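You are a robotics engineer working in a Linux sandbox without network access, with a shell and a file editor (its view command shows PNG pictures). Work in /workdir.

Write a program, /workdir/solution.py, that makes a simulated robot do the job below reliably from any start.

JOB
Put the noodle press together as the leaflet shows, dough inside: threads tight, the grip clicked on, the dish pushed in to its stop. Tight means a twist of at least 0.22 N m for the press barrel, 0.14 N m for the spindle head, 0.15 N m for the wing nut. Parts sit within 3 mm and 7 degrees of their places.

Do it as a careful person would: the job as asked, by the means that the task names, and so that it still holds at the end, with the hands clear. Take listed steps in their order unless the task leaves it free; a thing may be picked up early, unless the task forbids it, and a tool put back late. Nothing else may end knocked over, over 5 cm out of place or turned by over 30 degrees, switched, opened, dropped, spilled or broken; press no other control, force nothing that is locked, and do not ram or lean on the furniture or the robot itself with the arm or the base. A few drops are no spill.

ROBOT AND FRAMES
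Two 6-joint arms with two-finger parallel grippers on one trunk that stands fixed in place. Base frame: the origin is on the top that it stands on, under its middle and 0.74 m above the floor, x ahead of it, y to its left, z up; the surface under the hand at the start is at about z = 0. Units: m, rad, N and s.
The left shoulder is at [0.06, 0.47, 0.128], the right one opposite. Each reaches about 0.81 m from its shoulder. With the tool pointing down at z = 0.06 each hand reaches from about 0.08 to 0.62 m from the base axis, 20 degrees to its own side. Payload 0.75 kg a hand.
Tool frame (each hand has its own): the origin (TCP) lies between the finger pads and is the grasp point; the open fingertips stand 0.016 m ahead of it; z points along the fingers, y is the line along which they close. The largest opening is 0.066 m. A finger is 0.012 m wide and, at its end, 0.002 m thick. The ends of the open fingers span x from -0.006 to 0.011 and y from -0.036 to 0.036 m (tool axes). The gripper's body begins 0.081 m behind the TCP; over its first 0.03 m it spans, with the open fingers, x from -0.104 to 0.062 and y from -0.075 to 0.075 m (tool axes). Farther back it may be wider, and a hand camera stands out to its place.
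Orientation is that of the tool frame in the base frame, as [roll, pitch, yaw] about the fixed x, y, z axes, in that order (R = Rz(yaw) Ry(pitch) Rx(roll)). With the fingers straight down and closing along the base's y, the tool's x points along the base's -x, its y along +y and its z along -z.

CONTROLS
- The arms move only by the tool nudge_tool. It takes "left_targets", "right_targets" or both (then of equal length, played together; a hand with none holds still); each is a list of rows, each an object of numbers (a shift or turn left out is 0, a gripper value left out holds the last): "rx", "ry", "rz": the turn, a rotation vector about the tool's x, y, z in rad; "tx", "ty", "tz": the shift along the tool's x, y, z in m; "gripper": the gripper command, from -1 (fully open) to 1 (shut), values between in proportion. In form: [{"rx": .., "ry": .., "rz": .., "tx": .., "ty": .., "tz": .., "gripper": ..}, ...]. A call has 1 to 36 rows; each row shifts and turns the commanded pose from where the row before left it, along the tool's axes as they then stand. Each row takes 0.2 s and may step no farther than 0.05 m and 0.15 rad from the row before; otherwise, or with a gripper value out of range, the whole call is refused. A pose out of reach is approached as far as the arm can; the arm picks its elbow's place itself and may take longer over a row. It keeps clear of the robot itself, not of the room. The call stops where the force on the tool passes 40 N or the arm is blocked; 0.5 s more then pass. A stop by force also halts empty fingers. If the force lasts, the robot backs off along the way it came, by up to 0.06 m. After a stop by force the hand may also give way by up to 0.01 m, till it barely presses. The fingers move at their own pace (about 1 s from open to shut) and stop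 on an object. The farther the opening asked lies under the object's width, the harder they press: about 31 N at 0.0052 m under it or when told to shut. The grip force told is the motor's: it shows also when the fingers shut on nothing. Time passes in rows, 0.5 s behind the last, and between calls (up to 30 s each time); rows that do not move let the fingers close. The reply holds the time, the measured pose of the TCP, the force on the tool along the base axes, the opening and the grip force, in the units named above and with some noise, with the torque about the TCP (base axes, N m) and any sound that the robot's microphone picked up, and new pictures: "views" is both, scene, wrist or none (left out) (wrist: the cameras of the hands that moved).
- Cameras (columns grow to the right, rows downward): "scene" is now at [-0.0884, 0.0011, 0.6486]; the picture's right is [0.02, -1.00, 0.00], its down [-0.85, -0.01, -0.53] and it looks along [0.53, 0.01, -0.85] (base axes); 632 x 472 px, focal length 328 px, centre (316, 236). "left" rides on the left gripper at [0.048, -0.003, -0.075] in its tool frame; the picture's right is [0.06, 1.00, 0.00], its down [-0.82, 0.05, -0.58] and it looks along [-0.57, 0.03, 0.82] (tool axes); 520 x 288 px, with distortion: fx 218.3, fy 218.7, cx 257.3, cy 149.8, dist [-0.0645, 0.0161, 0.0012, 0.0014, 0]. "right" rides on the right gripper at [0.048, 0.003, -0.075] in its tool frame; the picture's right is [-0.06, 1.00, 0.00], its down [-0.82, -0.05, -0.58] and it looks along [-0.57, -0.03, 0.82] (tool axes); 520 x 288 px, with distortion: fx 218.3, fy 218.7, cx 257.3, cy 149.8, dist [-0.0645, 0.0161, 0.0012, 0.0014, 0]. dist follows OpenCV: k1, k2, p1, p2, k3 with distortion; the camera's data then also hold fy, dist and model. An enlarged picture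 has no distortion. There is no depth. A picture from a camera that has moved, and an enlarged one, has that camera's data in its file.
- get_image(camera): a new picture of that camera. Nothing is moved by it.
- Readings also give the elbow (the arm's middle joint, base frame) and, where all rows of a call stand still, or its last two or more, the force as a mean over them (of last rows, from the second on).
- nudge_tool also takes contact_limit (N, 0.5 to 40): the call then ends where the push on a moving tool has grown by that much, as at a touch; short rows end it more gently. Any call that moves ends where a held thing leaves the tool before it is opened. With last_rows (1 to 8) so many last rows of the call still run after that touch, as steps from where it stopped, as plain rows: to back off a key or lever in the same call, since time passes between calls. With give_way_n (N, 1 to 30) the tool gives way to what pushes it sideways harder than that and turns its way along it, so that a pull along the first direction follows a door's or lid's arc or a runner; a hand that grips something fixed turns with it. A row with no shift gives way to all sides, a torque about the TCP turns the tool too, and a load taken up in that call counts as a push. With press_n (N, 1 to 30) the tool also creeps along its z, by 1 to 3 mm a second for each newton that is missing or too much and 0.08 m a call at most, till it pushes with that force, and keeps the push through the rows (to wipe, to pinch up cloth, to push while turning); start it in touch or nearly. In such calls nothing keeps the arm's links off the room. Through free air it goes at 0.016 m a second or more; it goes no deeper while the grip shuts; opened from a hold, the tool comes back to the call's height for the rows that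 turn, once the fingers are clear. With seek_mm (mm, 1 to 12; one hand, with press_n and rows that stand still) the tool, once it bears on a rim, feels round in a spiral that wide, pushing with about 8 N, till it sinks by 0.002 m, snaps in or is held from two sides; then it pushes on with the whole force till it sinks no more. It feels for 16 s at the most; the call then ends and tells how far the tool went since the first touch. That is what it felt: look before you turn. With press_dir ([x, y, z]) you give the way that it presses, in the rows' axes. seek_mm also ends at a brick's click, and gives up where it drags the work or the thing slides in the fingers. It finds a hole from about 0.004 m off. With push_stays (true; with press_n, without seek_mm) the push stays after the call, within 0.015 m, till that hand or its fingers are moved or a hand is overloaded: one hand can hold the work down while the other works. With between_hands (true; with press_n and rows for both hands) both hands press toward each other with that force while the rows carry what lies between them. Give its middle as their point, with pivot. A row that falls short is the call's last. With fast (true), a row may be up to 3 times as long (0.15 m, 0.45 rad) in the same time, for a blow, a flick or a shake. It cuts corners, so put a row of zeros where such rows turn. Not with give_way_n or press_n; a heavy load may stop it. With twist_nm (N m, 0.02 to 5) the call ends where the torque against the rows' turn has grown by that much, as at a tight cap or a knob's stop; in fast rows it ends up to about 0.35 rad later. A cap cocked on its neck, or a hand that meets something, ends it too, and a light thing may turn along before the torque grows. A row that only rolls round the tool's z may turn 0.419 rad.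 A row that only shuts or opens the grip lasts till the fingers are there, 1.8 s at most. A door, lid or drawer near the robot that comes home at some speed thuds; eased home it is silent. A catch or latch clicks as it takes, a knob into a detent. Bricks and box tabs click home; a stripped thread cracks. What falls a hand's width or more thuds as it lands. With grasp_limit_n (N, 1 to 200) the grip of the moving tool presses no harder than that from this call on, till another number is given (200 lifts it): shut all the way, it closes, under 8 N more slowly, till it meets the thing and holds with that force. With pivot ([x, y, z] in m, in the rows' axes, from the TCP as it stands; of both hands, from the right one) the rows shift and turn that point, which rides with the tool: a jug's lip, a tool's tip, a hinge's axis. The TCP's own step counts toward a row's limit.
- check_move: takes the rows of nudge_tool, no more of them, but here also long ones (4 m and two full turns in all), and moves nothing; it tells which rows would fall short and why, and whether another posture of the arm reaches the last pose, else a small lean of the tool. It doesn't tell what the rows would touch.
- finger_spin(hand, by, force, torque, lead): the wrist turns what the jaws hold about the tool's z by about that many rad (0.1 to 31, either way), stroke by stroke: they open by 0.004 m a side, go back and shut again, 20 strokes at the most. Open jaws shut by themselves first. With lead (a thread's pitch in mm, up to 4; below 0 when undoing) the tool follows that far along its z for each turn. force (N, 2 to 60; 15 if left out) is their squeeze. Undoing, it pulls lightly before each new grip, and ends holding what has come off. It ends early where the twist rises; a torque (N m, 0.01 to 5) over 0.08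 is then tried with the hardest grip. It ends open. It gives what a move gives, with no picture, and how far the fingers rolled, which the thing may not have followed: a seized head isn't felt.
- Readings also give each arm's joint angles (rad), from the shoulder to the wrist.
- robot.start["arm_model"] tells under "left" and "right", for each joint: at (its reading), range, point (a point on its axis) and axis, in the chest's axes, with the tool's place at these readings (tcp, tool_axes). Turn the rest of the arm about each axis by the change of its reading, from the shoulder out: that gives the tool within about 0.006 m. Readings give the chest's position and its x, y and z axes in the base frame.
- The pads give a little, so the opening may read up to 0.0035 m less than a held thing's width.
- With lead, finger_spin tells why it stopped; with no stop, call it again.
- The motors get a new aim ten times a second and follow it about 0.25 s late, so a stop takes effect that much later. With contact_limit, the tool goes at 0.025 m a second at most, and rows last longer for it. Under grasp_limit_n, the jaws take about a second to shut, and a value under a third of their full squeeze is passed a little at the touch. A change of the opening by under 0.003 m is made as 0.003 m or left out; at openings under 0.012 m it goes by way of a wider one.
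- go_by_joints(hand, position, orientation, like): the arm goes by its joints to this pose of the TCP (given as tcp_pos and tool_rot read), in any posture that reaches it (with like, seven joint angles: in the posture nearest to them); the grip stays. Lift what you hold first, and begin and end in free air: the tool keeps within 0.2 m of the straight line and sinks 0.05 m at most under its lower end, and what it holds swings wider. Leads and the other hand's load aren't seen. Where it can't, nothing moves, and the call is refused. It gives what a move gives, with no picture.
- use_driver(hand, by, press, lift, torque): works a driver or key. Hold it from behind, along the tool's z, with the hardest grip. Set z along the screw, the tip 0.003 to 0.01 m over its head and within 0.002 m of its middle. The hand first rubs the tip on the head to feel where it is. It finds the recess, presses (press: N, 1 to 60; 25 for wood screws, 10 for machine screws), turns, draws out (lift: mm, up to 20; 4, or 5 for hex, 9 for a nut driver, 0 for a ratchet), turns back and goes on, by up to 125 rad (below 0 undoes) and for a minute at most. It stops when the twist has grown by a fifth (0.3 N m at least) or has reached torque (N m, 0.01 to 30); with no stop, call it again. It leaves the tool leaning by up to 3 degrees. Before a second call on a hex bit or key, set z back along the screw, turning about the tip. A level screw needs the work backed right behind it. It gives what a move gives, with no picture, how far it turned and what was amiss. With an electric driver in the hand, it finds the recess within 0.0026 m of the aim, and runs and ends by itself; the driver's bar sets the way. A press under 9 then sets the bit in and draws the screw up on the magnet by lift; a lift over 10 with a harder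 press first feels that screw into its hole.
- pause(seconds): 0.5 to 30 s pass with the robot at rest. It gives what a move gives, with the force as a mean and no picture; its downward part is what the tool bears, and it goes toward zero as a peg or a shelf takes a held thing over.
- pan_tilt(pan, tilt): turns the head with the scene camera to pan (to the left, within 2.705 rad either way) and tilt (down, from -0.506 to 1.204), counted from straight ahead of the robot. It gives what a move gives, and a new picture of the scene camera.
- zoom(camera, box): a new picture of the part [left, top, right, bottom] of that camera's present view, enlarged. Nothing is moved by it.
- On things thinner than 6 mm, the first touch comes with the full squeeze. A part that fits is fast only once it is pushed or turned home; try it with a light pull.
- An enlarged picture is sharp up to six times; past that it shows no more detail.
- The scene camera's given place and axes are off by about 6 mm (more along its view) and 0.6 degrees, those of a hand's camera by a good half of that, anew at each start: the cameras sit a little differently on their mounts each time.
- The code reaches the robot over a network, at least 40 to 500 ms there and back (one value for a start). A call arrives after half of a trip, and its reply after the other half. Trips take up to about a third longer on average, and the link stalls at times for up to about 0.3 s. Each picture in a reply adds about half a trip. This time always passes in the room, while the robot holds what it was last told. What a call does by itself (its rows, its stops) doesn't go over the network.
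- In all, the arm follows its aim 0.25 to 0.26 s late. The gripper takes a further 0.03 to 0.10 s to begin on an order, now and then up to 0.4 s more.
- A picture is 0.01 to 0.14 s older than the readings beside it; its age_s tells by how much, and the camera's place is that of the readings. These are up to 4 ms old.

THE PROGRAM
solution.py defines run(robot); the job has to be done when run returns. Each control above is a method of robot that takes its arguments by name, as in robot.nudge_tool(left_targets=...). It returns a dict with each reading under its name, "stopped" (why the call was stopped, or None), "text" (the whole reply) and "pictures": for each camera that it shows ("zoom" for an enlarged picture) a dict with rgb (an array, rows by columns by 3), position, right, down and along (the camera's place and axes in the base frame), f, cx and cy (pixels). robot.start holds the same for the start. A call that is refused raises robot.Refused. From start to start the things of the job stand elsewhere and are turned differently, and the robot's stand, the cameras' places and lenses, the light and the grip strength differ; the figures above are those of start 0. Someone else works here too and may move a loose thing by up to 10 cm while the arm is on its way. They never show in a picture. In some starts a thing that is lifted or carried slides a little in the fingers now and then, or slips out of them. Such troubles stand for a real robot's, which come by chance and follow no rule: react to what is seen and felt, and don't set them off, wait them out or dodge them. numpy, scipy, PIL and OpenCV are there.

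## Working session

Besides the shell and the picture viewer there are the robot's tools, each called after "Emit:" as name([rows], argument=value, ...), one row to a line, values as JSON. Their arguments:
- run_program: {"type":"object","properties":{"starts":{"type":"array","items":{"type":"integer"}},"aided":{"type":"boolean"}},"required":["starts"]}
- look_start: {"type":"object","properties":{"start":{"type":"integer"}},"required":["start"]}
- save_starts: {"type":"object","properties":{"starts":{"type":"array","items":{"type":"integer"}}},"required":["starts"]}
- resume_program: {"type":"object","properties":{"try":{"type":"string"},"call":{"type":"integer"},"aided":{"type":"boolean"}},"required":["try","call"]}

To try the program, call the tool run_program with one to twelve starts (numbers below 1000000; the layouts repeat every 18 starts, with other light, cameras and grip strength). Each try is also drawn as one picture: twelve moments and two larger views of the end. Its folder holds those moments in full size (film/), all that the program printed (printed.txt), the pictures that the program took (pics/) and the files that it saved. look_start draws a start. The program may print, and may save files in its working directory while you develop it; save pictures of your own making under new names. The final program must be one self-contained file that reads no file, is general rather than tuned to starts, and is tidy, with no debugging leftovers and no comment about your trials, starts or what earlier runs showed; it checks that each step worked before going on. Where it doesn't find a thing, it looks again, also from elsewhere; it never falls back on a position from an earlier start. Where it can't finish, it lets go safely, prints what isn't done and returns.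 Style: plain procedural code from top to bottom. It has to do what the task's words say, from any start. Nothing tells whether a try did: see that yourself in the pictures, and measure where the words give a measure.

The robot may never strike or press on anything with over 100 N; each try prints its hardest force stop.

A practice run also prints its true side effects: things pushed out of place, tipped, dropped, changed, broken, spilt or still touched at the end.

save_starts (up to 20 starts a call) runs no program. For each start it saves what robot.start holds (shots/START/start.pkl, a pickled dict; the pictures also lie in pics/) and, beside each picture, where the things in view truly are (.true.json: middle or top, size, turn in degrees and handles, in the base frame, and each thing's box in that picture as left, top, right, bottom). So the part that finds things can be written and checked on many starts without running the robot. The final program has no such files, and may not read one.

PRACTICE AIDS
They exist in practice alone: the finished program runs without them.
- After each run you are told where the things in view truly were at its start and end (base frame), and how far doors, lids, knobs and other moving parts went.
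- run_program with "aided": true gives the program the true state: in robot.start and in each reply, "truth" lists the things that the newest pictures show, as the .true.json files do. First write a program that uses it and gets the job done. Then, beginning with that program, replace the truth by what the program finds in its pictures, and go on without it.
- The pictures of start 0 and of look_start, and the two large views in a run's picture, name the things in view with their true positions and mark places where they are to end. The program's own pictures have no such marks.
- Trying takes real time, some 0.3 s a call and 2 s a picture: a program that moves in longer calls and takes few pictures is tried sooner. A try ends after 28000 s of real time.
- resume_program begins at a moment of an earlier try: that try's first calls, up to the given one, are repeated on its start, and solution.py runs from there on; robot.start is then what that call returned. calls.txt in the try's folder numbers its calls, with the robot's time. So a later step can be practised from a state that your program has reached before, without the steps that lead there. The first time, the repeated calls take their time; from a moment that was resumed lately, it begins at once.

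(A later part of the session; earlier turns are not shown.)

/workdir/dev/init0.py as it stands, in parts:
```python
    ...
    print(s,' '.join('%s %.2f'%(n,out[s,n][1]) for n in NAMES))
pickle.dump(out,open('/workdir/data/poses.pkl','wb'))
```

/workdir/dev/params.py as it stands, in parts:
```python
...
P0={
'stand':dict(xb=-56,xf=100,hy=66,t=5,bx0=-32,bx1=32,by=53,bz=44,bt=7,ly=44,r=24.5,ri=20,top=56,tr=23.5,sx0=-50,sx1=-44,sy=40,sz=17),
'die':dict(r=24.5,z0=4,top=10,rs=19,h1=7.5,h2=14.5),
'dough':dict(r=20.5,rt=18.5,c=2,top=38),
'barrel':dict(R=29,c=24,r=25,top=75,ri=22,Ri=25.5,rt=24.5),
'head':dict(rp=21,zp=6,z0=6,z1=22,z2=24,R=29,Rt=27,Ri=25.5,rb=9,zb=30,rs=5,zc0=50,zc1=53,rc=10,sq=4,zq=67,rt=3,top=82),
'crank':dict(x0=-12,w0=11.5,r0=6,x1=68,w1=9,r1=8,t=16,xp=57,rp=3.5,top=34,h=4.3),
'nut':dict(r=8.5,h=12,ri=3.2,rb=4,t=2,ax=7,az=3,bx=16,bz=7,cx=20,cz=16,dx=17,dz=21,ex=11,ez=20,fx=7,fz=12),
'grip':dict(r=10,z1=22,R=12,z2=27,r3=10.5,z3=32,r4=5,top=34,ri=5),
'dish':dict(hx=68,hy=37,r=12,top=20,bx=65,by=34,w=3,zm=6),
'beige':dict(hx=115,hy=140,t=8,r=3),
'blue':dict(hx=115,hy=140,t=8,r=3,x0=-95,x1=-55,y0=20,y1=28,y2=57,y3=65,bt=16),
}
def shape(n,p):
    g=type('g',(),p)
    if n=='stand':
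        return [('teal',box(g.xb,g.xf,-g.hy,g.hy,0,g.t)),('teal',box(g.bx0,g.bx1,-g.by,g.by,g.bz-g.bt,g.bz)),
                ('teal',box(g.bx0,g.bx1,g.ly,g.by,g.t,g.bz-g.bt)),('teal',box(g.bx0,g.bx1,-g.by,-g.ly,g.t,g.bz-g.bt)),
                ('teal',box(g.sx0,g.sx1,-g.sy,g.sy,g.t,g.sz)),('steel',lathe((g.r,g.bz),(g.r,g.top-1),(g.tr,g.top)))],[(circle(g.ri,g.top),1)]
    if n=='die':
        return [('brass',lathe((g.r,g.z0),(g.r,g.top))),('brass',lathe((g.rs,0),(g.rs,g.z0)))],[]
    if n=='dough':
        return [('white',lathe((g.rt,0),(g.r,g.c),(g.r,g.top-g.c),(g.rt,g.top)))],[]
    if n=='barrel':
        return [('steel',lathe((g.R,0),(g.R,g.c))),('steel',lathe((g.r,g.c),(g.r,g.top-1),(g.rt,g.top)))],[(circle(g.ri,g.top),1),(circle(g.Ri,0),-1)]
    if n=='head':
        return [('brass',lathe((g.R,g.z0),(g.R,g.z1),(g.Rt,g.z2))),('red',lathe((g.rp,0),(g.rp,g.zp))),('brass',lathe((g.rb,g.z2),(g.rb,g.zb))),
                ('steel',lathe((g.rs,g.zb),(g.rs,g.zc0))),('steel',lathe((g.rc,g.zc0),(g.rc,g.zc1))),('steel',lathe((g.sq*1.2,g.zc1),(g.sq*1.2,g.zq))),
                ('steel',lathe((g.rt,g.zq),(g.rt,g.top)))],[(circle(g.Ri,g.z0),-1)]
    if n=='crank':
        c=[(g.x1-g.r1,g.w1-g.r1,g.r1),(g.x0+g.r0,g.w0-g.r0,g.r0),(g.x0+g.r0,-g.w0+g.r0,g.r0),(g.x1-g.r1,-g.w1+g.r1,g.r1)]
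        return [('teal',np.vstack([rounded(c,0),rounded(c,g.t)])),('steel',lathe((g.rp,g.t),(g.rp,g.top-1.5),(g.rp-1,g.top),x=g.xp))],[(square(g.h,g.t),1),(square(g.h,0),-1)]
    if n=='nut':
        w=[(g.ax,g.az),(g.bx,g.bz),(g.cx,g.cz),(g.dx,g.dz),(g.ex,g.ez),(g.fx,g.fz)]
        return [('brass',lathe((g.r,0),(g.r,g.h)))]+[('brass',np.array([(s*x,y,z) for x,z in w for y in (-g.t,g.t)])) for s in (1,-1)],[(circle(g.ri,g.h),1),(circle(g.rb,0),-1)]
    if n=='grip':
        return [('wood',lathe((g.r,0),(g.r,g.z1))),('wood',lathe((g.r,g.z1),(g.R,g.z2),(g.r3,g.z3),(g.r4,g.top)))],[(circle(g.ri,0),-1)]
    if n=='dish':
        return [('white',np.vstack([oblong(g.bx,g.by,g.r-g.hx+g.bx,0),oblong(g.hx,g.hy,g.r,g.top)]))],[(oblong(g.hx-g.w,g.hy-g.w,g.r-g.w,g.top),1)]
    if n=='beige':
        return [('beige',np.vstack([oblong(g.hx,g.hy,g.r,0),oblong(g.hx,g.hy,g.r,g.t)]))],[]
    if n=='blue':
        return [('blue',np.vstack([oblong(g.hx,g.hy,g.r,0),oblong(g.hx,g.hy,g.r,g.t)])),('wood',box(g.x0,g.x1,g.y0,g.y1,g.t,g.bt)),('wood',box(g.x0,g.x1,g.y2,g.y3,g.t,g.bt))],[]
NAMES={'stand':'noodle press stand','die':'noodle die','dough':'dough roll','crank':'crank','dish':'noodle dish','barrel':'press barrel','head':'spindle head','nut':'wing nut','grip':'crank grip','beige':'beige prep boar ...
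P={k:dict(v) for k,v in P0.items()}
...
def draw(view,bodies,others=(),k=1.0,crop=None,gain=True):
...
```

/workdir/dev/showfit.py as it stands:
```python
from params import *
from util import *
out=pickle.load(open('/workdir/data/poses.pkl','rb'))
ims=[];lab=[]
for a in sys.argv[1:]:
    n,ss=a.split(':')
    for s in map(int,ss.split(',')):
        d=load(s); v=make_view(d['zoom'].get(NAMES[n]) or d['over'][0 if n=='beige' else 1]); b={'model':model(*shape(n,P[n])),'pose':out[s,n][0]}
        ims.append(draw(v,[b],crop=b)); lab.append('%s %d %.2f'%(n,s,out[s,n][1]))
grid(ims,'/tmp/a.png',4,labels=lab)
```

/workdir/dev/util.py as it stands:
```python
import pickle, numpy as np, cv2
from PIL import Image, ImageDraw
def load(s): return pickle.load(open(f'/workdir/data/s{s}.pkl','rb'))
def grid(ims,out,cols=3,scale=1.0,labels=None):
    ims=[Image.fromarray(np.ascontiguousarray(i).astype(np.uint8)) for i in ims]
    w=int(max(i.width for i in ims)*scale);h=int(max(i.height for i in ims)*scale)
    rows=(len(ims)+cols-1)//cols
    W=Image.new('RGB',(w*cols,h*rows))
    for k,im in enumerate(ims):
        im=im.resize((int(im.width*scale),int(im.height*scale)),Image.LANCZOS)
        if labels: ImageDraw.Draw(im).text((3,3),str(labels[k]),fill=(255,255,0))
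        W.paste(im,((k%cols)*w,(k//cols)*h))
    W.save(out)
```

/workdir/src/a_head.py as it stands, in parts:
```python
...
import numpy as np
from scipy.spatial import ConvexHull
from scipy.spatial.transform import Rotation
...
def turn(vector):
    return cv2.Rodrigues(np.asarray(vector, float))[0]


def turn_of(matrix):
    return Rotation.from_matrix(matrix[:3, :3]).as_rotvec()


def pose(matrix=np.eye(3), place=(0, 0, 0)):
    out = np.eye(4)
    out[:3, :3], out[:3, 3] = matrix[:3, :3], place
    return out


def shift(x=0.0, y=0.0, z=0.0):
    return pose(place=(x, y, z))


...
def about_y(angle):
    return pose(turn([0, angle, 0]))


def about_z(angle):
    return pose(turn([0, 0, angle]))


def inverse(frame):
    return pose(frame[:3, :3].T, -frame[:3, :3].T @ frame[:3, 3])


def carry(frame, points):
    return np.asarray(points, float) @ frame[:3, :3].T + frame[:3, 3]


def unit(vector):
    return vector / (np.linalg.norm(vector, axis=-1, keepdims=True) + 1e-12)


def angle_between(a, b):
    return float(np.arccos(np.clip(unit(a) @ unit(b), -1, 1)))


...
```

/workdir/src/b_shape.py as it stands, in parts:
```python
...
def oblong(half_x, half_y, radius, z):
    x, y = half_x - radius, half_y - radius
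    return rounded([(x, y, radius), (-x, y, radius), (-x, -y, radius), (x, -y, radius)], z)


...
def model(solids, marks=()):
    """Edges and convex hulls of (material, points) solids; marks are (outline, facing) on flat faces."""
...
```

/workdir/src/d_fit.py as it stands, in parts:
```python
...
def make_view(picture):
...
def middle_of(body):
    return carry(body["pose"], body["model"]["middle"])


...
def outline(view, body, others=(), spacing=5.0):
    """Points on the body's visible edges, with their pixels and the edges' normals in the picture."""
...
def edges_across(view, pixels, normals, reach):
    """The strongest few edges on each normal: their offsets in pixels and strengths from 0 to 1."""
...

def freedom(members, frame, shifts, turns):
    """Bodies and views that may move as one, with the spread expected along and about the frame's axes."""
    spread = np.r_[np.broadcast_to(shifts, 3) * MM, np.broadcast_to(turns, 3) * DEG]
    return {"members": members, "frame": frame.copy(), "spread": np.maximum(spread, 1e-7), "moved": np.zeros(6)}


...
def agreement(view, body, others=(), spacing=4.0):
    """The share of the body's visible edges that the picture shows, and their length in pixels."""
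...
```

View /tmp/a.png

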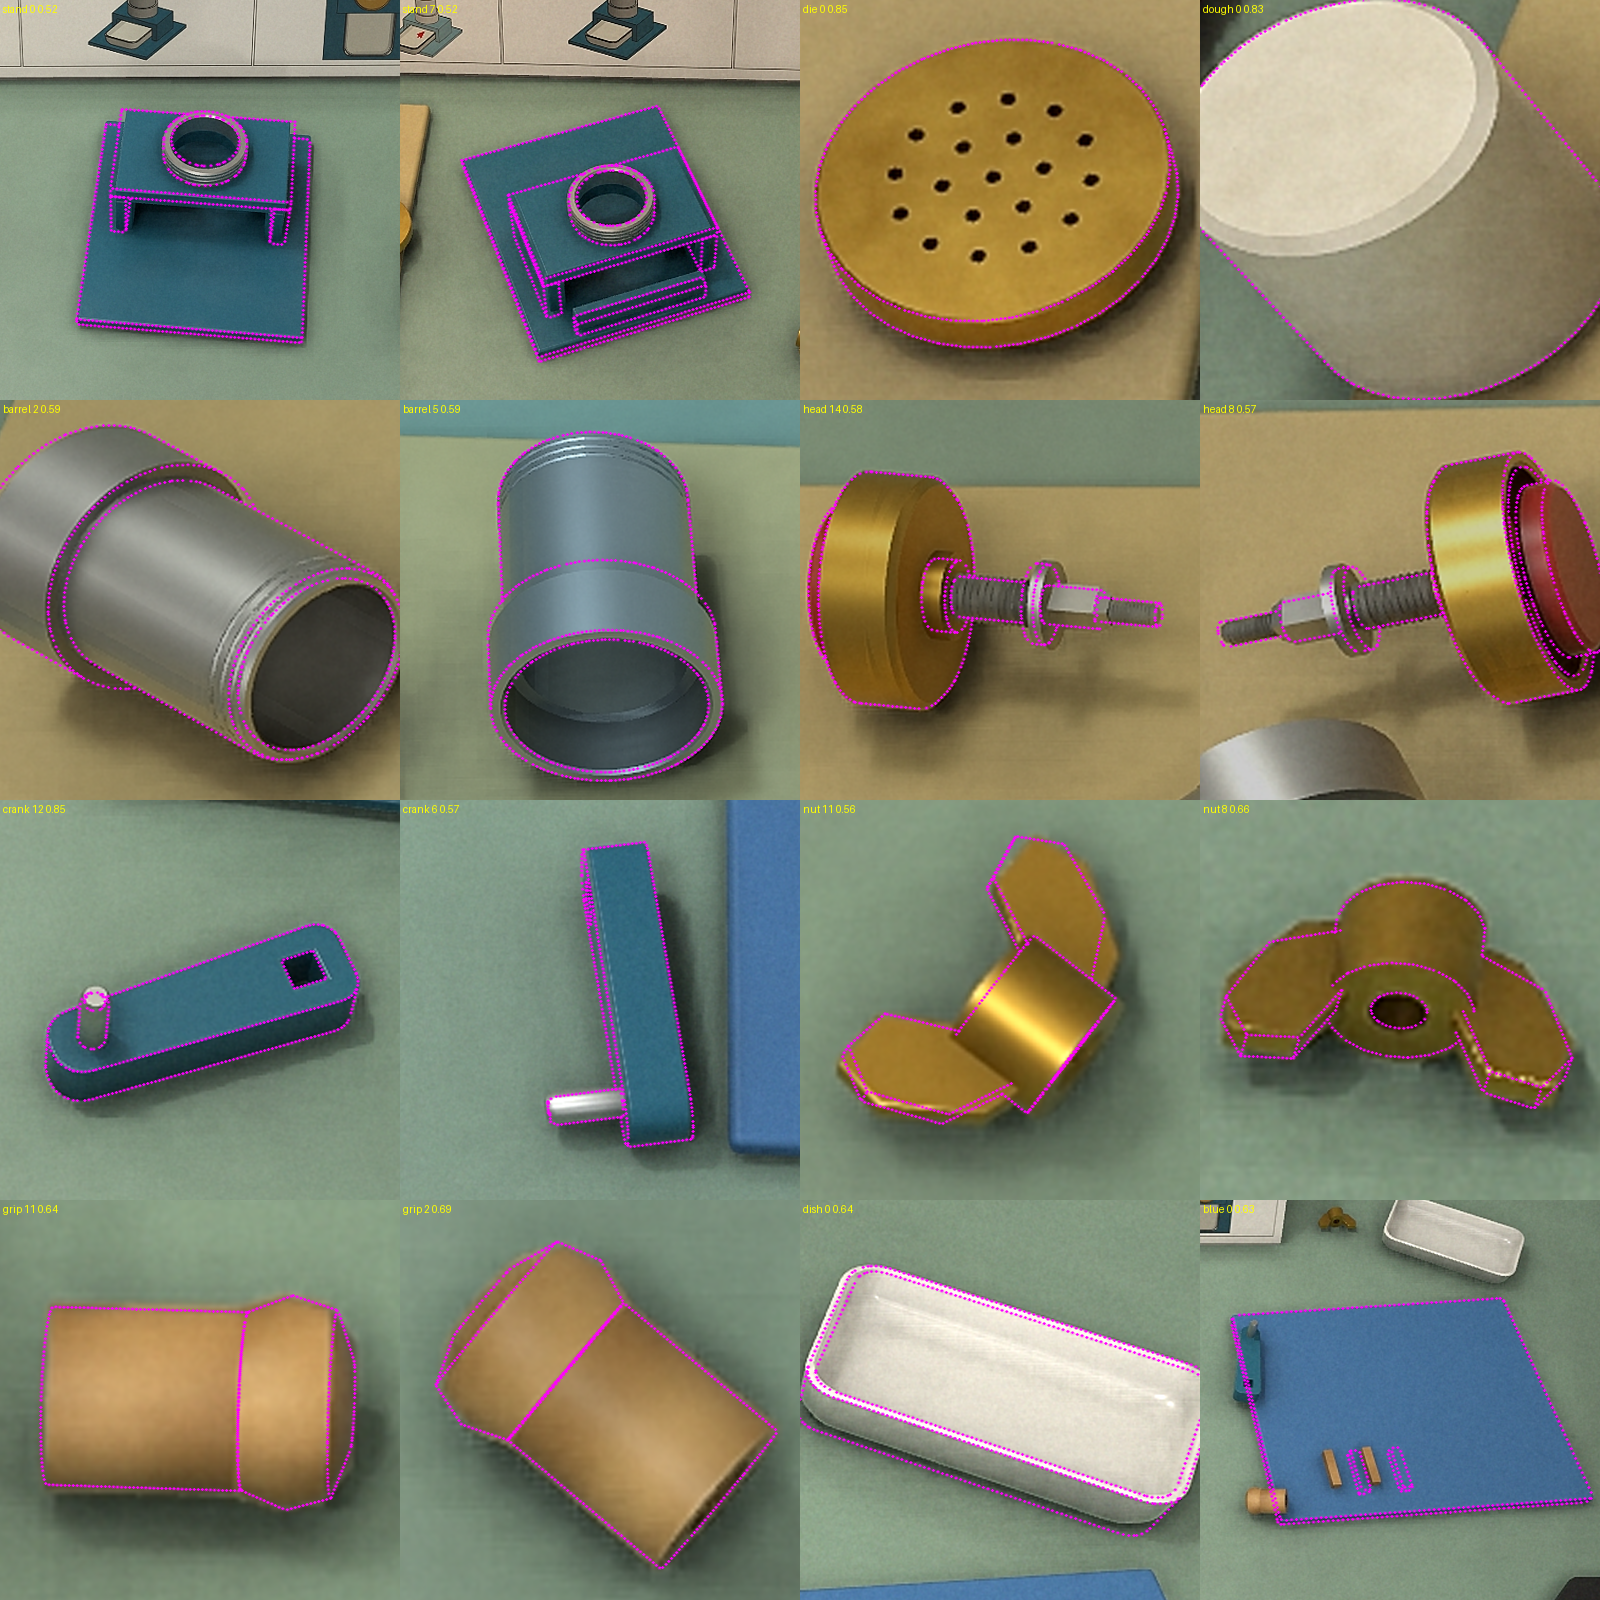

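```bash
cd /workdir/dev; python3 - <<'EOF'
s=open('params.py').read()
s=s.replace("'dish':dict(hx=68,hy=37,r=12,top=20,bx=65,by=34,w=3,zm=6)","'dish':dict(hx=68,hy=37,r=12,top=20,bx=62,by=31,w=2.5,zm=5,m=2)")
s=s.replace("oblong(g.bx,g.by,g.r-g.hx+g.bx,0),oblong(g.hx","oblong(g.bx,g.by,g.r-g.hx+g.bx,0),oblong(g.hx-g.m,g.hy-g.m,g.r-g.m,g.zm),oblong(g.hx")
s=s.replace("x0=-95,x1=-55,y0=20,y1=28,y2=57,y3=65","x0=-90,x1=-52,y0=47,y1=55,y2=82,y3=90")
s=s.replace("ax=7,az=3,bx=16,bz=7,cx=20,cz=16,dx=17,dz=21,ex=11,ez=20,fx=7,fz=12","ax=7,az=1.5,bx=15,bz=5,cx=20,cz=15,dx=18,dz=21,ex=11,ez=19.5,fx=6,fz=11.5")
s=s.replace("bx0=-32,bx1=32,by=53,bz=44,bt=7,ly=44,r=24.5,ri=20,top=56,tr=23.5,sx0=-50,sx1=-44,sy=40,sz=17","bx0=-31,bx1=31,by=54,bz=44,bt=7,ly=44,r=24.5,ri=20,top=56,tr=23.5,sx0=-48,sx1=-42,sy=40,sz=17")
open('params.py','w').write(s)
EOF
cat > bundle.py <<'EOF'
from params import *
from util import *
from scipy.spatial import cKDTree
out=pickle.load(open('/workdir/data/poses.pkl','rb'))
camf='/workdir/data/cams.pkl'
cams=pickle.load(open(camf,'rb')) if os.path.exists(camf) else {s:np.eye(4) for s in range(18)}
D={s:load(s) for s in range(18)}
V={(s,n):make_view(D[s]['zoom'].get(f) or D[s]['over'][0 if n=='beige' else 1]) for s in D for n,f in NAMES.items()}
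for k,v in V.items(): v['pose0']=v['pose'].copy()
def verts(n,p):
    so,ma=shape(n,p); return np.vstack([x[1] for x in so]+[x[0] for x in ma])*MM
idx={};N=0
for n in NAMES: idx[n]=N;N+=len(P[n])
for s in D: idx[s]=N;N+=6
for k in V: idx[k]=N;N+=6
# out poses are in the nominal camera frame; world = cams[s] @ pose
W={k:cams[k[0]]@out[k][0] for k in V}
for reach in map(int,sys.argv[1:]):
    H=np.zeros((N,N));g=np.zeros(N)
    def add(cols,J,r,w):
        cols=np.array(cols);J=np.atleast_2d(J);r=np.atleast_1d(r);w=np.broadcast_to(w,r.shape)
        H[np.ix_(cols,cols)]+=(J.T*w)@J; g[cols]+=J.T@(w*r)
    for n in NAMES:
        p=P[n];m=model(*shape(n,p));X=verts(n,p);keys=list(p)
        dX=np.array([(verts(n,{**p,k:p[k]+0.01})-X)/0.01 for k in keys])
        tr=cKDTree(X);E=m['edges'];ia=tr.query(E[:,:3])[1];ib=tr.query(E[:,3:6])[1]
        pc=list(range(idx[n],idx[n]+len(keys)))
        add(pc,np.eye(len(keys)),np.array([P0[n][k]-p[k] for k in keys]),1/1.5**2)
        for s in D:
            v=V[s,n];v['pose']=cams[s]@v['pose0'];T=W[s,n];b={'model':m,'pose':T}
            oth=[{'model':model(*shape(o,P[o])),'pose':W[s,o]} for o in NAMES if o!=n and o not in('beige','blue') and np.linalg.norm(W[s,o][:3,3]-T[:3,3])<(0.2 if n in('beige','blue') else 0.12)]
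            pts,px,nr=outline(v,b,oth,3)
            L=carry(inverse(T),pts);run=E[:,3:6]-E[:,:3]
            t=np.clip(((L[:,None]-E[:,:3])*run).sum(2)/(run**2).sum(1),0,1)
            e=np.linalg.norm(E[:,:3]+t[...,None]*run-L[:,None],axis=2).argmin(1);t=t[np.arange(len(e)),e][:,None]
            dL=(1-t)*dX[:,ia[e]]+t*dX[:,ib[e]]
            loc=carry(inverse(v['pose']),pts)
            sl=np.c_[nr,-(nr*loc[:,:2]).sum(1)/loc[:,2]]*v['f']/loc[:,2:]@v['pose'][:3,:3].T
            c=middle_of(b)
            J=np.hstack([np.einsum('kij,ij->ik',dL,sl@T[:3,:3]),-sl,-np.cross(pts-v['pose'][:3,3],sl),sl,np.cross(pts-c,sl)])
            o,st=edges_across(v,px,nr,reach);wd=max(0.35*reach,0.8)
            w=st*np.exp(-0.5*(o/wd)**2);tot=w.sum(1)+1e-9
            bc=list(range(idx[s,n],idx[s,n]+6))
            add(pc+list(range(idx[s],idx[s]+6))+bc,J,(w*o).sum(1)/tot,tot/(tot+0.3)/(wd**2+1.5))
            t=D[s]['truth'][NAMES[n]];Xc=np.array(t['centre'])
            if n=='blue': Xc[2]=0.008
            add(bc[:3],np.eye(3),Xc-c,1/0.0005**2)
            add(bc[3:],np.eye(3),np.zeros(3),1/0.1**2)
            if t['tilt']==0:
                add(bc[3:5],np.eye(2),np.cross(T[:3,2],UP)[:2],1/0.001**2)
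                add(bc[2:3],[1],t['foot_top_z'][0]-T[2,3],1/0.0002**2)
            else:
                ax=unit(np.cross(UP,T[:3,2])); add(bc[3:],ax,t['tilt']*DEG-angle_between(UP,T[:3,2]),1/0.007**2)
            out[s,n]=(inverse(cams[s])@T,agreement(v,b,oth)[0])
    for s in D: add(list(range(idx[s],idx[s]+6)),np.eye(6),np.zeros(6),1/np.array([.01]*3+[.02]*3)**2)
    x=np.linalg.solve(H,g)
    for n in NAMES:
        for i,k in enumerate(P[n]): P[n][k]+=x[idx[n]+i]
    def mv(T,c,d): return shift(*c)@pose(turn(d[3:]),d[:3])@shift(*-c)@T
    for s in D: cams[s]=mv(cams[s],(cams[s]@V[s,'die']['pose0'])[:3,3],x[idx[s]:idx[s]+6])
    for (s,n) in V:
        W[s,n]=mv(W[s,n],carry(W[s,n],model(*shape(n,P[n]))['middle']),x[idx[s,n]:idx[s,n]+6]); out[s,n]=(inverse(cams[s])@W[s,n],out[s,n][1])
    print(reach,' '.join('%s %.2f'%(n,np.mean([out[s,n][1] for s in D])) for n in NAMES),flush=True)
for n in NAMES: print(n,' '.join('%s=%.1f'%kv for kv in P[n].items()))
json.dump(P,open('P.json','w'));pickle.dump(out,open('/workdir/data/poses.pkl','wb'));pickle.dump(cams,open(camf,'wb'))
for s in range(0,18,3): print(s,((cams[s]@V[s,'die']['pose0'])[:3,3]-V[s,'die']['pose0'][:3,3]).round(4),(turn_of(cams[s])/DEG).round(2))
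EOF
export OMP_NUM_THREADS=1; python3 init0.py >/dev/null; time python3 bundle.py 8 8 8 6 6 6 5 5 4 4; python3 init0.py | tail -3;  python3 bundle.py 6 6 5 5 4 4 4 3 3 3 3 3 | tail -18; python3 showfit.py stand:0,7 barrel:2,5 head:14,8 nut:11,8 grip:11,2 dish:0 blue:0
```

```text
8 stand 0.49 die 0.81 dough 0.80 crank 0.74 dish 0.72 barrel 0.62 head 0.57 nut 0.67 grip 0.64 beige 0.82 blue 0.79
8 stand 0.46 die 0.83 dough 0.78 crank 0.77 dish 0.66 barrel 0.60 head 0.62 nut 0.73 grip 0.72 beige 0.77 blue 0.85
8 stand 0.49 die 0.84 dough 0.76 crank 0.79 dish 0.60 barrel 0.62 head 0.63 nut 0.74 grip 0.72 beige 0.79 blue 0.84
6 stand 0.52 die 0.84 dough 0.76 crank 0.79 dish 0.59 barrel 0.64 head 0.65 nut 0.74 grip 0.71 beige 0.80 blue 0.84
6 stand 0.63 die 0.85 dough 0.79 crank 0.79 dish 0.65 barrel 0.68 head 0.69 nut 0.75 grip 0.73 beige 0.81 blue 0.85
6 stand 0.71 die 0.84 dough 0.80 crank 0.79 dish 0.69 barrel 0.69 head 0.72 nut 0.75 grip 0.73 beige 0.81 blue 0.85
5 stand 0.75 die 0.84 dough 0.65 crank 0.79 dish 0.72 barrel 0.69 head 0.74 nut 0.76 grip 0.73 beige 0.81 blue 0.85
5 stand 0.68 die 0.85 dough 0.76 crank 0.79 dish 0.80 barrel 0.71 head 0.76 nut 0.76 grip 0.73 beige 0.82 blue 0.86
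4 stand 0.69 die 0.85 dough 0.83 crank 0.80 dish 0.86 barrel 0.72 head 0.76 nut 0.76 grip 0.74 beige 0.82 blue 0.86
4 stand 0.70 die 0.86 dough 0.85 crank 0.80 dish 0.93 barrel 0.74 head 0.76 nut 0.77 grip 0.76 beige 0.83 blue 0.86
stand xb=-55.2 xf=99.6 hy=65.9 t=4.0 bx0=-32.0 bx1=31.9 by=49.9 bz=40.9 bt=0.2 ly=40.3 r=24.2 ri=20.1 top=52.4 tr=24.8 sx0=-46.6 sx1=-40.8 sy=39.7 sz=15.8
die r=23.9 z0=2.3 top=8.5 rs=19.0 h1=7.5 h2=14.5
dough r=20.5 rt=20.2 c=2.0 top=34.1
crank x0=-11.8 w0=11.6 r0=5.8 x1=67.7 w1=9.1 r1=7.8 t=14.5 xp=57.0 rp=3.8 top=33.5 h=4.4
dish hx=68.0 hy=37.0 r=14.3 top=17.6 bx=60.7 by=31.8 w=0.0 zm=3.1 m=3.1
barrel R=28.8 c=20.9 r=25.0 top=74.0 ri=21.5 Ri=25.9 rt=24.4
head rp=20.5 zp=5.0 z0=5.9 z1=22.0 z2=24.0 R=28.8 Rt=26.3 Ri=26.2 rb=11.0 zb=29.2 rs=5.6 zc0=50.8 zc1=54.1 rc=10.9 sq=4.4 zq=65.8 rt=2.6 top=80.1
nut r=8.2 h=13.1 ri=3.2 rb=3.1 t=0.3 ax=7.1 az=1.3 bx=13.5 bz=4.5 cx=20.0 cz=14.1 dx=19.1 dz=21.1 ex=10.9 ez=21.0 fx=5.4 fz=11.8
grip r=10.5 z1=20.9 R=11.9 z2=26.0 r3=10.8 z3=31.1 r4=6.4 top=33.8 ri=4.7
beige hx=114.3 hy=139.5 t=3.7 r=4.1
blue hx=114.8 hy=140.2 t=3.4 r=4.0 x0=-86.1 x1=-49.9 y0=44.4 y1=52.8 y2=79.7 y3=88.2 bt=8.3
0 [ 0.0098 -0.001  -0.0107] [0.18 0.14 0.  ]
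3 [ 0.0019  0.0015 -0.0022] [-0.11  0.55  0.14]
6 [ 0.0006 -0.0065  0.0027] [ 0.57  0.18 -0.13]
9 [0.0039 0.0062 0.0017] [ 0.07 -0.16 -0.38]
12 [ 0.0041 -0.0015 -0.0049] [0.52 0.4  0.09]
15 [0.0028 0.0075 0.0006] [ 0.23  0.72 -0.17]
15 stand 0.73 die 0.87 dough 0.88 crank 0.69 dish 0.95 barrel 0.79 head 0.67 nut 0.78 grip 0.76 beige 0.77 blue 0.84
16 stand 0.71 die 0.88 dough 0.87 crank 0.88 dish 0.96 barrel 0.79 head 0.78 nut 0.85 grip 0.86 beige 0.80 blue 0.80
17 stand 0.69 die 0.85 dough 0.82 crank 0.80 dish 0.95 barrel 0.78 head 0.73 nut 0.83 grip 0.75 beige 0.85 blue 0.73
3 stand 0.70 die 0.86 dough 0.86 crank 0.81 dish 0.94 barrel 0.73 head 0.77 nut 0.77 grip 0.78 beige 0.86 blue 0.86
stand xb=-55.6 xf=99.7 hy=65.8 t=4.1 bx0=-32.0 bx1=31.9 by=49.9 bz=40.8 bt=0.2 ly=40.3 r=24.1 ri=20.1 top=52.4 tr=24.7 sx0=-46.6 sx1=-40.6 sy=39.6 sz=15.6
die r=24.0 z0=2.1 top=8.3 rs=19.0 h1=7.5 h2=14.5
dough r=20.5 rt=20.2 c=2.0 top=34.0
crank x0=-11.8 w0=11.6 r0=5.8 x1=67.8 w1=9.1 r1=7.9 t=14.4 xp=57.0 rp=3.8 top=33.5 h=4.4
dish hx=68.1 hy=37.1 r=14.4 top=17.4 bx=60.3 by=31.9 w=-0.0 zm=3.2 m=3.0
barrel R=28.9 c=20.9 r=25.0 top=74.2 ri=21.4 Ri=25.8 rt=24.3
head rp=20.5 zp=4.9 z0=5.8 z1=21.9 z2=24.0 R=28.8 Rt=26.3 Ri=26.3 rb=11.0 zb=29.1 rs=5.6 zc0=50.7 zc1=54.0 rc=10.9 sq=4.4 zq=65.5 rt=2.8 top=79.5
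nut r=8.2 h=13.2 ri=3.2 rb=3.4 t=0.2 ax=7.0 az=1.6 bx=13.5 bz=4.5 cx=20.0 cz=14.0 dx=19.1 dz=21.2 ex=10.9 ez=21.0 fx=5.4 fz=11.9
grip r=10.5 z1=20.9 R=11.9 z2=26.1 r3=10.8 z3=31.0 r4=6.7 top=33.8 ri=5.4
beige hx=114.2 hy=139.2 t=3.5 r=4.6
blue hx=114.7 hy=140.1 t=3.7 r=3.8 x0=-86.2 x1=-50.1 y0=44.5 y1=52.9 y2=79.7 y3=88.2 bt=8.9
0 [ 0.0101 -0.001  -0.0105] [0.17 0.17 0.01]
3 [ 0.001   0.001  -0.0029] [-0.08  0.47  0.16]
6 [ 0.0007 -0.0078  0.0023] [ 0.58  0.14 -0.01]
9 [0.0033 0.0058 0.0012] [ 0.1  -0.21 -0.36]
12 [ 0.004  -0.0018 -0.0052] [0.54 0.39 0.11]
15 [0.0027 0.0072 0.0005] [ 0.23  0.72 -0.16]
real	1m35.346s
user	1m30.510s
sys	0m2.901s
```

View /tmp/a.png

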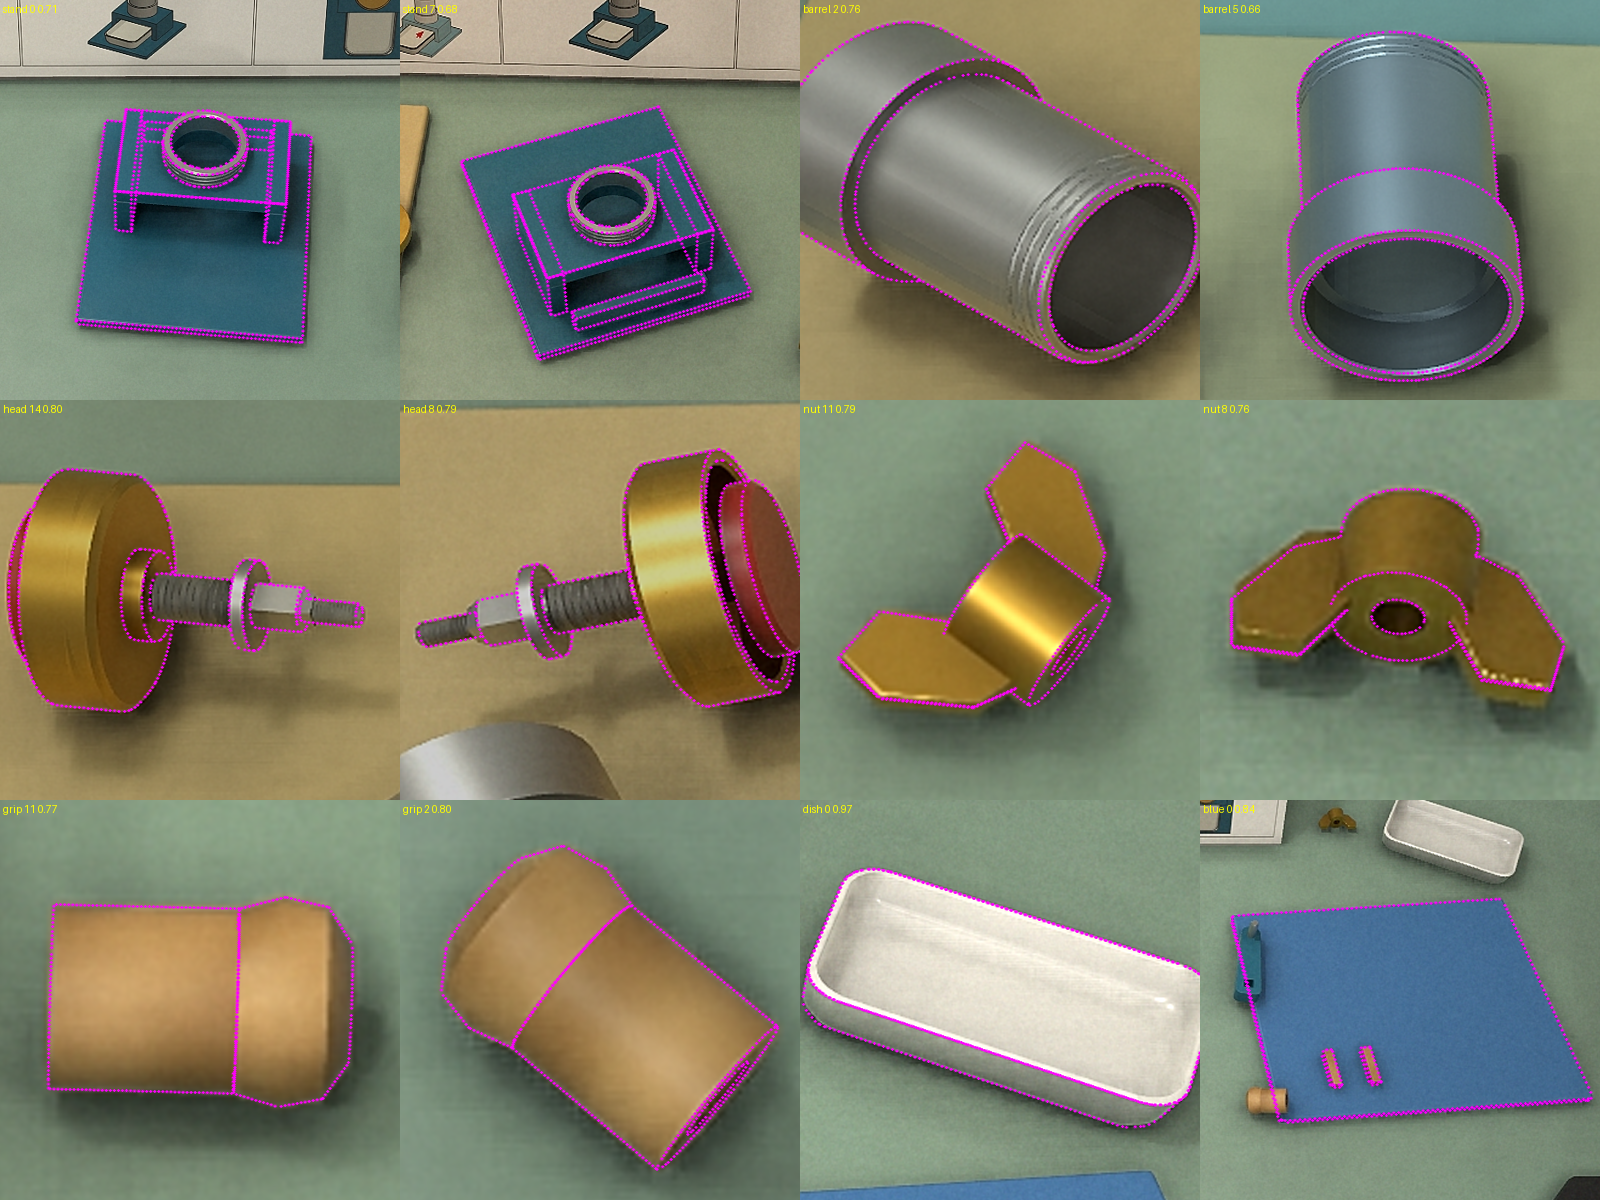

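```bash
cd /workdir/dev; python3 - <<'EOF'
import json
P=json.load(open('P.json'))
P['stand'].update(top=56,bz=44,bt=8,t=6,tr=23.7,r=24.5,ly=40.5,sz=18)
P['die'].update(top=10,z0=4,r=24.3)
P['dough'].update(top=38,rt=18.5,c=2)
P['crank'].update(top=34,t=15)
P['dish'].update(top=20,w=3,bx=62,by=31,zm=4,m=3)
P['barrel'].update(top=75,c=21.5)
P['head'].update(top=82)
P['nut'].update(t=2)
P['grip'].update(top=34,ri=4)
P['beige'].update(t=8,hx=115,hy=140);P['blue'].update(t=8,bt=16,hx=115,hy=140)
json.dump(P,open('P.json','w'))
s=open('bundle.py').read()
s=s.replace("        for s in D:\n            v=V[s,n];","        for i,k in enumerate(keys):\n            if k=='top' or (n in('beige','blue') and k in('t','bt','hx','hy')): add([pc[i]],[1],P0[n][k]-p[k],1/0.004**2)\n        for s in D:\n            v=V[s,n];")
s=s.replace("w=st*np.exp(-0.5*(o/wd)**2);","lo,hi=elbow_room(px,nr,3);w=st*np.exp(-0.5*(o/wd)**2)*(o>lo)*(o<hi);")
open('bundle.py','w').write(s)
s=open('../src/d_fit.py').read()
s=s.replace('''def freedom(''','''def elbow_room(pixels, normals, spacing):
    """How far each point may look along its normal, both ways, before another model edge is nearer."""
    apart = pixels[cKDTree(pixels).query(pixels, min(12, len(pixels)))[1]] - pixels[:, None]
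    across = (apart * normals[:, None]).sum(2)
    beside = ((apart ** 2).sum(2) - across ** 2 < (0.55 * spacing) ** 2) & (np.abs(across) > 1.5)
    return (np.where(beside & (across < 0), across / 2, -99).max(1, keepdims=True),
            np.where(beside & (across > 0), across / 2, 99).min(1, keepdims=True))


def freedom(''')
open('../src/d_fit.py','w').write(s)
s=open('../src/a_head.py').read().replace("import ConvexHull","import ConvexHull, cKDTree");open('../src/a_head.py','w').write(s)
EOF
rm ../data/cams.pkl; export OMP_NUM_THREADS=1; python3 init0.py >/dev/null; python3 bundle.py 4 4 4 4 4 3 3 3 3 3 3 2 2 2 2 2 2| tail -18 | head -12;  python3 showfit.py stand:0,7 die:2 dough:3 head:14,8 nut:11,8 crank:6,12 dish:0 barrel:5
```

```text
2 stand 0.74 die 0.86 dough 0.82 crank 0.81 dish 0.84 barrel 0.73 head 0.76 nut 0.81 grip 0.78 beige 0.79 blue 0.80
stand xb=-55.8 xf=100.5 hy=65.5 t=8.8 bx0=-31.9 bx1=32.1 by=49.9 bz=44.7 bt=9.0 ly=40.2 r=24.1 ri=20.1 top=56.0 tr=24.9 sx0=-45.4 sx1=-39.4 sy=39.7 sz=18.1
die r=24.0 z0=3.7 top=10.0 rs=19.0 h1=7.5 h2=14.5
dough r=20.3 rt=18.7 c=2.1 top=38.0
crank x0=-11.8 w0=11.6 r0=5.8 x1=68.0 w1=9.1 r1=8.0 t=14.6 xp=57.2 rp=3.8 top=34.0 h=4.4
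dish hx=68.2 hy=37.2 r=15.0 top=20.0 bx=60.9 by=29.5 w=2.8 zm=5.7 m=3.0
barrel R=28.9 c=21.4 r=25.1 top=75.0 ri=21.5 Ri=26.4 rt=24.7
head rp=20.5 zp=5.2 z0=6.1 z1=22.4 z2=24.3 R=28.9 Rt=26.2 Ri=26.3 rb=11.0 zb=29.5 rs=5.7 zc0=51.2 zc1=54.4 rc=11.0 sq=4.5 zq=66.0 rt=2.8 top=82.0
nut r=8.4 h=13.0 ri=3.2 rb=4.2 t=1.6 ax=6.9 az=1.9 bx=13.2 bz=4.2 cx=19.9 cz=14.1 dx=18.9 dz=21.0 ex=11.0 ez=20.9 fx=5.3 fz=11.9
grip r=10.5 z1=21.0 R=11.9 z2=26.1 r3=10.9 z3=31.1 r4=6.5 top=34.0 ri=5.4
beige hx=115.0 hy=140.0 t=8.0 r=6.3
blue hx=115.0 hy=140.0 t=8.0 r=5.7 x0=-87.5 x1=-52.5 y0=45.8 y1=54.0 y2=80.9 y3=88.7 bt=16.0
```

View /tmp/a.png

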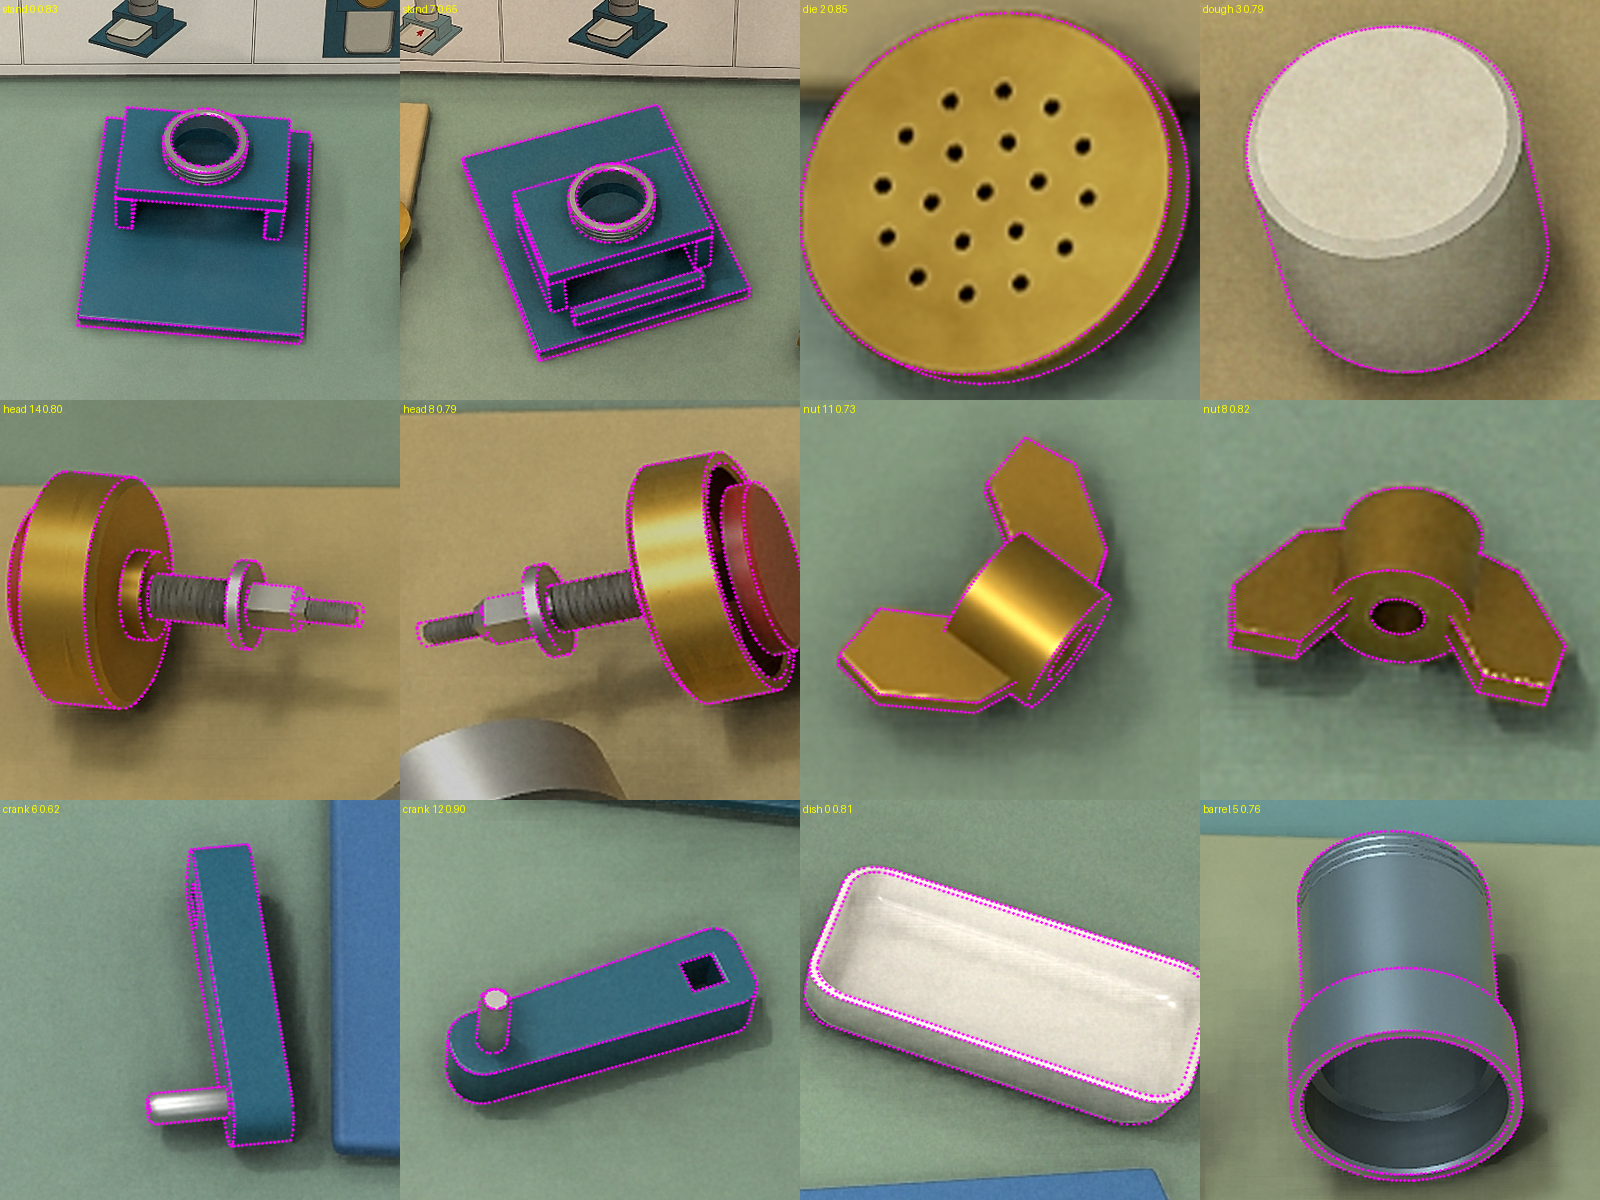

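```bash
cd /workdir
cat > src/c_arm.py <<'EOF'

# ---------------------------------------------------------------- the arms' geometry

SIDE = {"left": 1, "right": -1}
DOWN = about_y(np.pi)
UPPER_ARM, CRANKED, FOREARM, HAND = 0.3059, 0.1974, 0.3, 0.2
JOINT_RANGE = np.array([[-3.05, 3.05], [-1.81, 1.22], [0.03, 3.1], [-3.05, 3.05], [-1.83, 2.19], [-3.05, 3.05]])


def shoulder(hand):
    return np.array([0.06, 0.47 * SIDE[hand], 0.128])


def forward(hand, joints):
    way = -SIDE[hand]
    base = shift(*shoulder(hand)) @ about_z(way * joints[0])
    elbow = base @ about_y(joints[1] + CRANKED) @ shift(z=UPPER_ARM) @ about_y(joints[2] - CRANKED)
    wrist = elbow @ shift(z=FOREARM) @ about_z(way * joints[3]) @ about_y(joints[4])
    return wrist @ about_z(way * joints[5]) @ shift(z=HAND)


def backward(hand, tool, bend=1):
    """Joint angles for a tool pose, with the wrist bent down (1) or up (-1); None where it is too far."""
    way = -SIDE[hand]
    x, y, z = tool[:3, 3] - HAND * tool[:3, 2] - shoulder(hand)
    span = np.sqrt(x * x + y * y + z * z)
    if not 0.05 < span < UPPER_ARM + FOREARM:
        return None
    inner = np.arccos((UPPER_ARM ** 2 + span ** 2 - FOREARM ** 2) / (2 * UPPER_ARM * span))
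    elbow = np.arccos((span ** 2 - UPPER_ARM ** 2 - FOREARM ** 2) / (2 * UPPER_ARM * FOREARM))
    heading, lift = np.arctan2(y, x), np.arctan2(np.hypot(x, y), z) - inner
    m = (about_z(heading) @ about_y(lift + elbow))[:3, :3].T @ tool[:3, :3]
    return np.array([way * heading, lift - CRANKED, elbow + CRANKED, way * np.arctan2(bend * m[1, 2], bend * m[0, 2]),
                     bend * np.arccos(np.clip(m[2, 2], -1, 1)), way * np.arctan2(bend * m[2, 1], -bend * m[2, 0])])

EOF
cat > dev/base.py <<'EOF'
from params import *
exec(open('/workdir/src/c_arm.py').read())
import pickle
def tool(r,h): return pose(Rotation.from_euler('xyz',r[h+'_tool_rot']).as_matrix(),r[h+'_tcp_pos'])
def joints(r,h): return np.delete(r[h+'_joint angles'],2)
def rows_path(Ts):
    rows=[]
    for A,B in zip(Ts,Ts[1:]):
        d=inverse(A)@B
        rows.append(dict(zip(('tx','ty','tz','rx','ry','rz'),map(float,[*d[:3,3],*turn_of(d)]))))
    return rows
def jmove(robot,r,**T):
    Q={h:(joints(r,h),backward(h,B)) for h,B in T.items()}
    n=1
    while True:
        Ps={h:[forward(h,a+(b-a)*i/n) for i in range(n+1)] for h,(a,b) in Q.items()}
        if all(gap(A,B)[0]<0.04 and gap(A,B)[1]<0.14 for p in Ps.values() for A,B in zip(p,p[1:])): break
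        n+=1
    R={h+'_targets':rows_path(p) for h,p in Ps.items()}
    for i in range(0,n,36):
        r=robot.nudge_tool(**{k:v[i:i+36] for k,v in R.items()})
    return r
EOF
cd dev; python3 -c "
from base import *
for s in (0,4,13):
  r=pickle.load(open(f'../data/s{s}.pkl','rb'))['r']
  for h in SIDE:
    print(gap(forward(h,joints(r,h)),tool(r,h)),(backward(h,tool(r,h))-joints(r,h)).round(3))
"; cd ..; cat > solution.py <<'EOF'
import sys; sys.path.insert(0,'/workdir/dev')
from base import *
def run(robot):
    r=robot.start
    T={t['name']:t for t in r['truth']}
    rng=np.random.default_rng(1)
    out=[]
    C={'left':np.array(T['beige prep board']['centre']),'right':np.array(T['blue prep board']['centre'])}
    r=jmove(robot,r,left=pose(DOWN,[0.3,0.35,0.25]),right=pose(DOWN,[0.3,-0.35,0.25]))
    for i in range(22):
        G={}
        for h in SIDE:
            while True:
                tilt=0 if i<12 else rng.uniform(0.3,0.7)*rng.choice([-1,1])
                R=about_z(rng.uniform(-3,3))@DOWN@about_y(tilt)
                p=C[h]+[rng.uniform(-.13,.05),rng.uniform(-.08,.08),rng.uniform(0.13,0.2)]
                p[:2]-=R[:2,2]*0.1
                if i in(4,5,6,7): p=np.array([rng.uniform(.2,.3),SIDE[h]*(0.02 if (i%2==0)==(h=='left') else 0.33),rng.uniform(.14,.2)])
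                elif abs(p[1])<0.2: p[1]=0.2*SIDE[h]
                q=backward(h,pose(R,p))
                if q is not None and (q>JOINT_RANGE[:,0]+.2).all() and (q<JOINT_RANGE[:,1]-.2).all() and q[4]>0.4 and q[2]>0.5 and abs(q[3])<1.2: break
            G[h]=pose(R,p)
        r=jmove(robot,r,**G)
        r=robot.pause(seconds=0.5)
        for h in SIDE:
            out.append((h,{k:v for k,v in r.items() if k!='pictures'},robot.zoom(camera=h,box=[0,0,520,288])['pictures']['zoom'],G[h]))
    pickle.dump(out,open('data.pkl','wb'))
    r=jmove(robot,r,left=pose(DOWN,[0.3,0.35,0.25]),right=pose(DOWN,[0.3,-0.35,0.25]))
    out=[]
    for yaw in (0,np.pi/2):
        r=jmove(robot,r,left=pose(about_z(yaw)@DOWN,[0.27,0.13,0.12]),right=pose(about_z(-np.pi/2)@DOWN@about_y(-0.8),[0.27,-0.12,0.15]))
        out.append((r,robot.zoom(camera='right',box=[0,0,520,288])['pictures']['zoom'],robot.get_image(camera='scene')['pictures']['scene']))
    pickle.dump(out,open('data2.pkl','wb'))
EOF
```

```text
(0.0004917809965612484, 0.0028688803313406896) [ 0.001 -0.001 -0.    -0.001  0.001  0.004]
(0.0003124266652964703, 0.0010963921377847264) [ 0.    -0.001  0.     0.001  0.     0.001]
(0.0005026803044771707, 0.0021099156381630766) [-0.    -0.001  0.001  0.002  0.001  0.   ]
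(0.0005345692933390556, 0.001664167137187567) [-0.002 -0.001 -0.     0.001  0.001 -0.001]
(0.000749613643513825, 0.0020701721248181115) [ 0.001 -0.003  0.002  0.    -0.     0.003]
(0.00033692612773295977, 0.001960301617576862) [-0.001 -0.002  0.     0.001 -0.    -0.   ]
```

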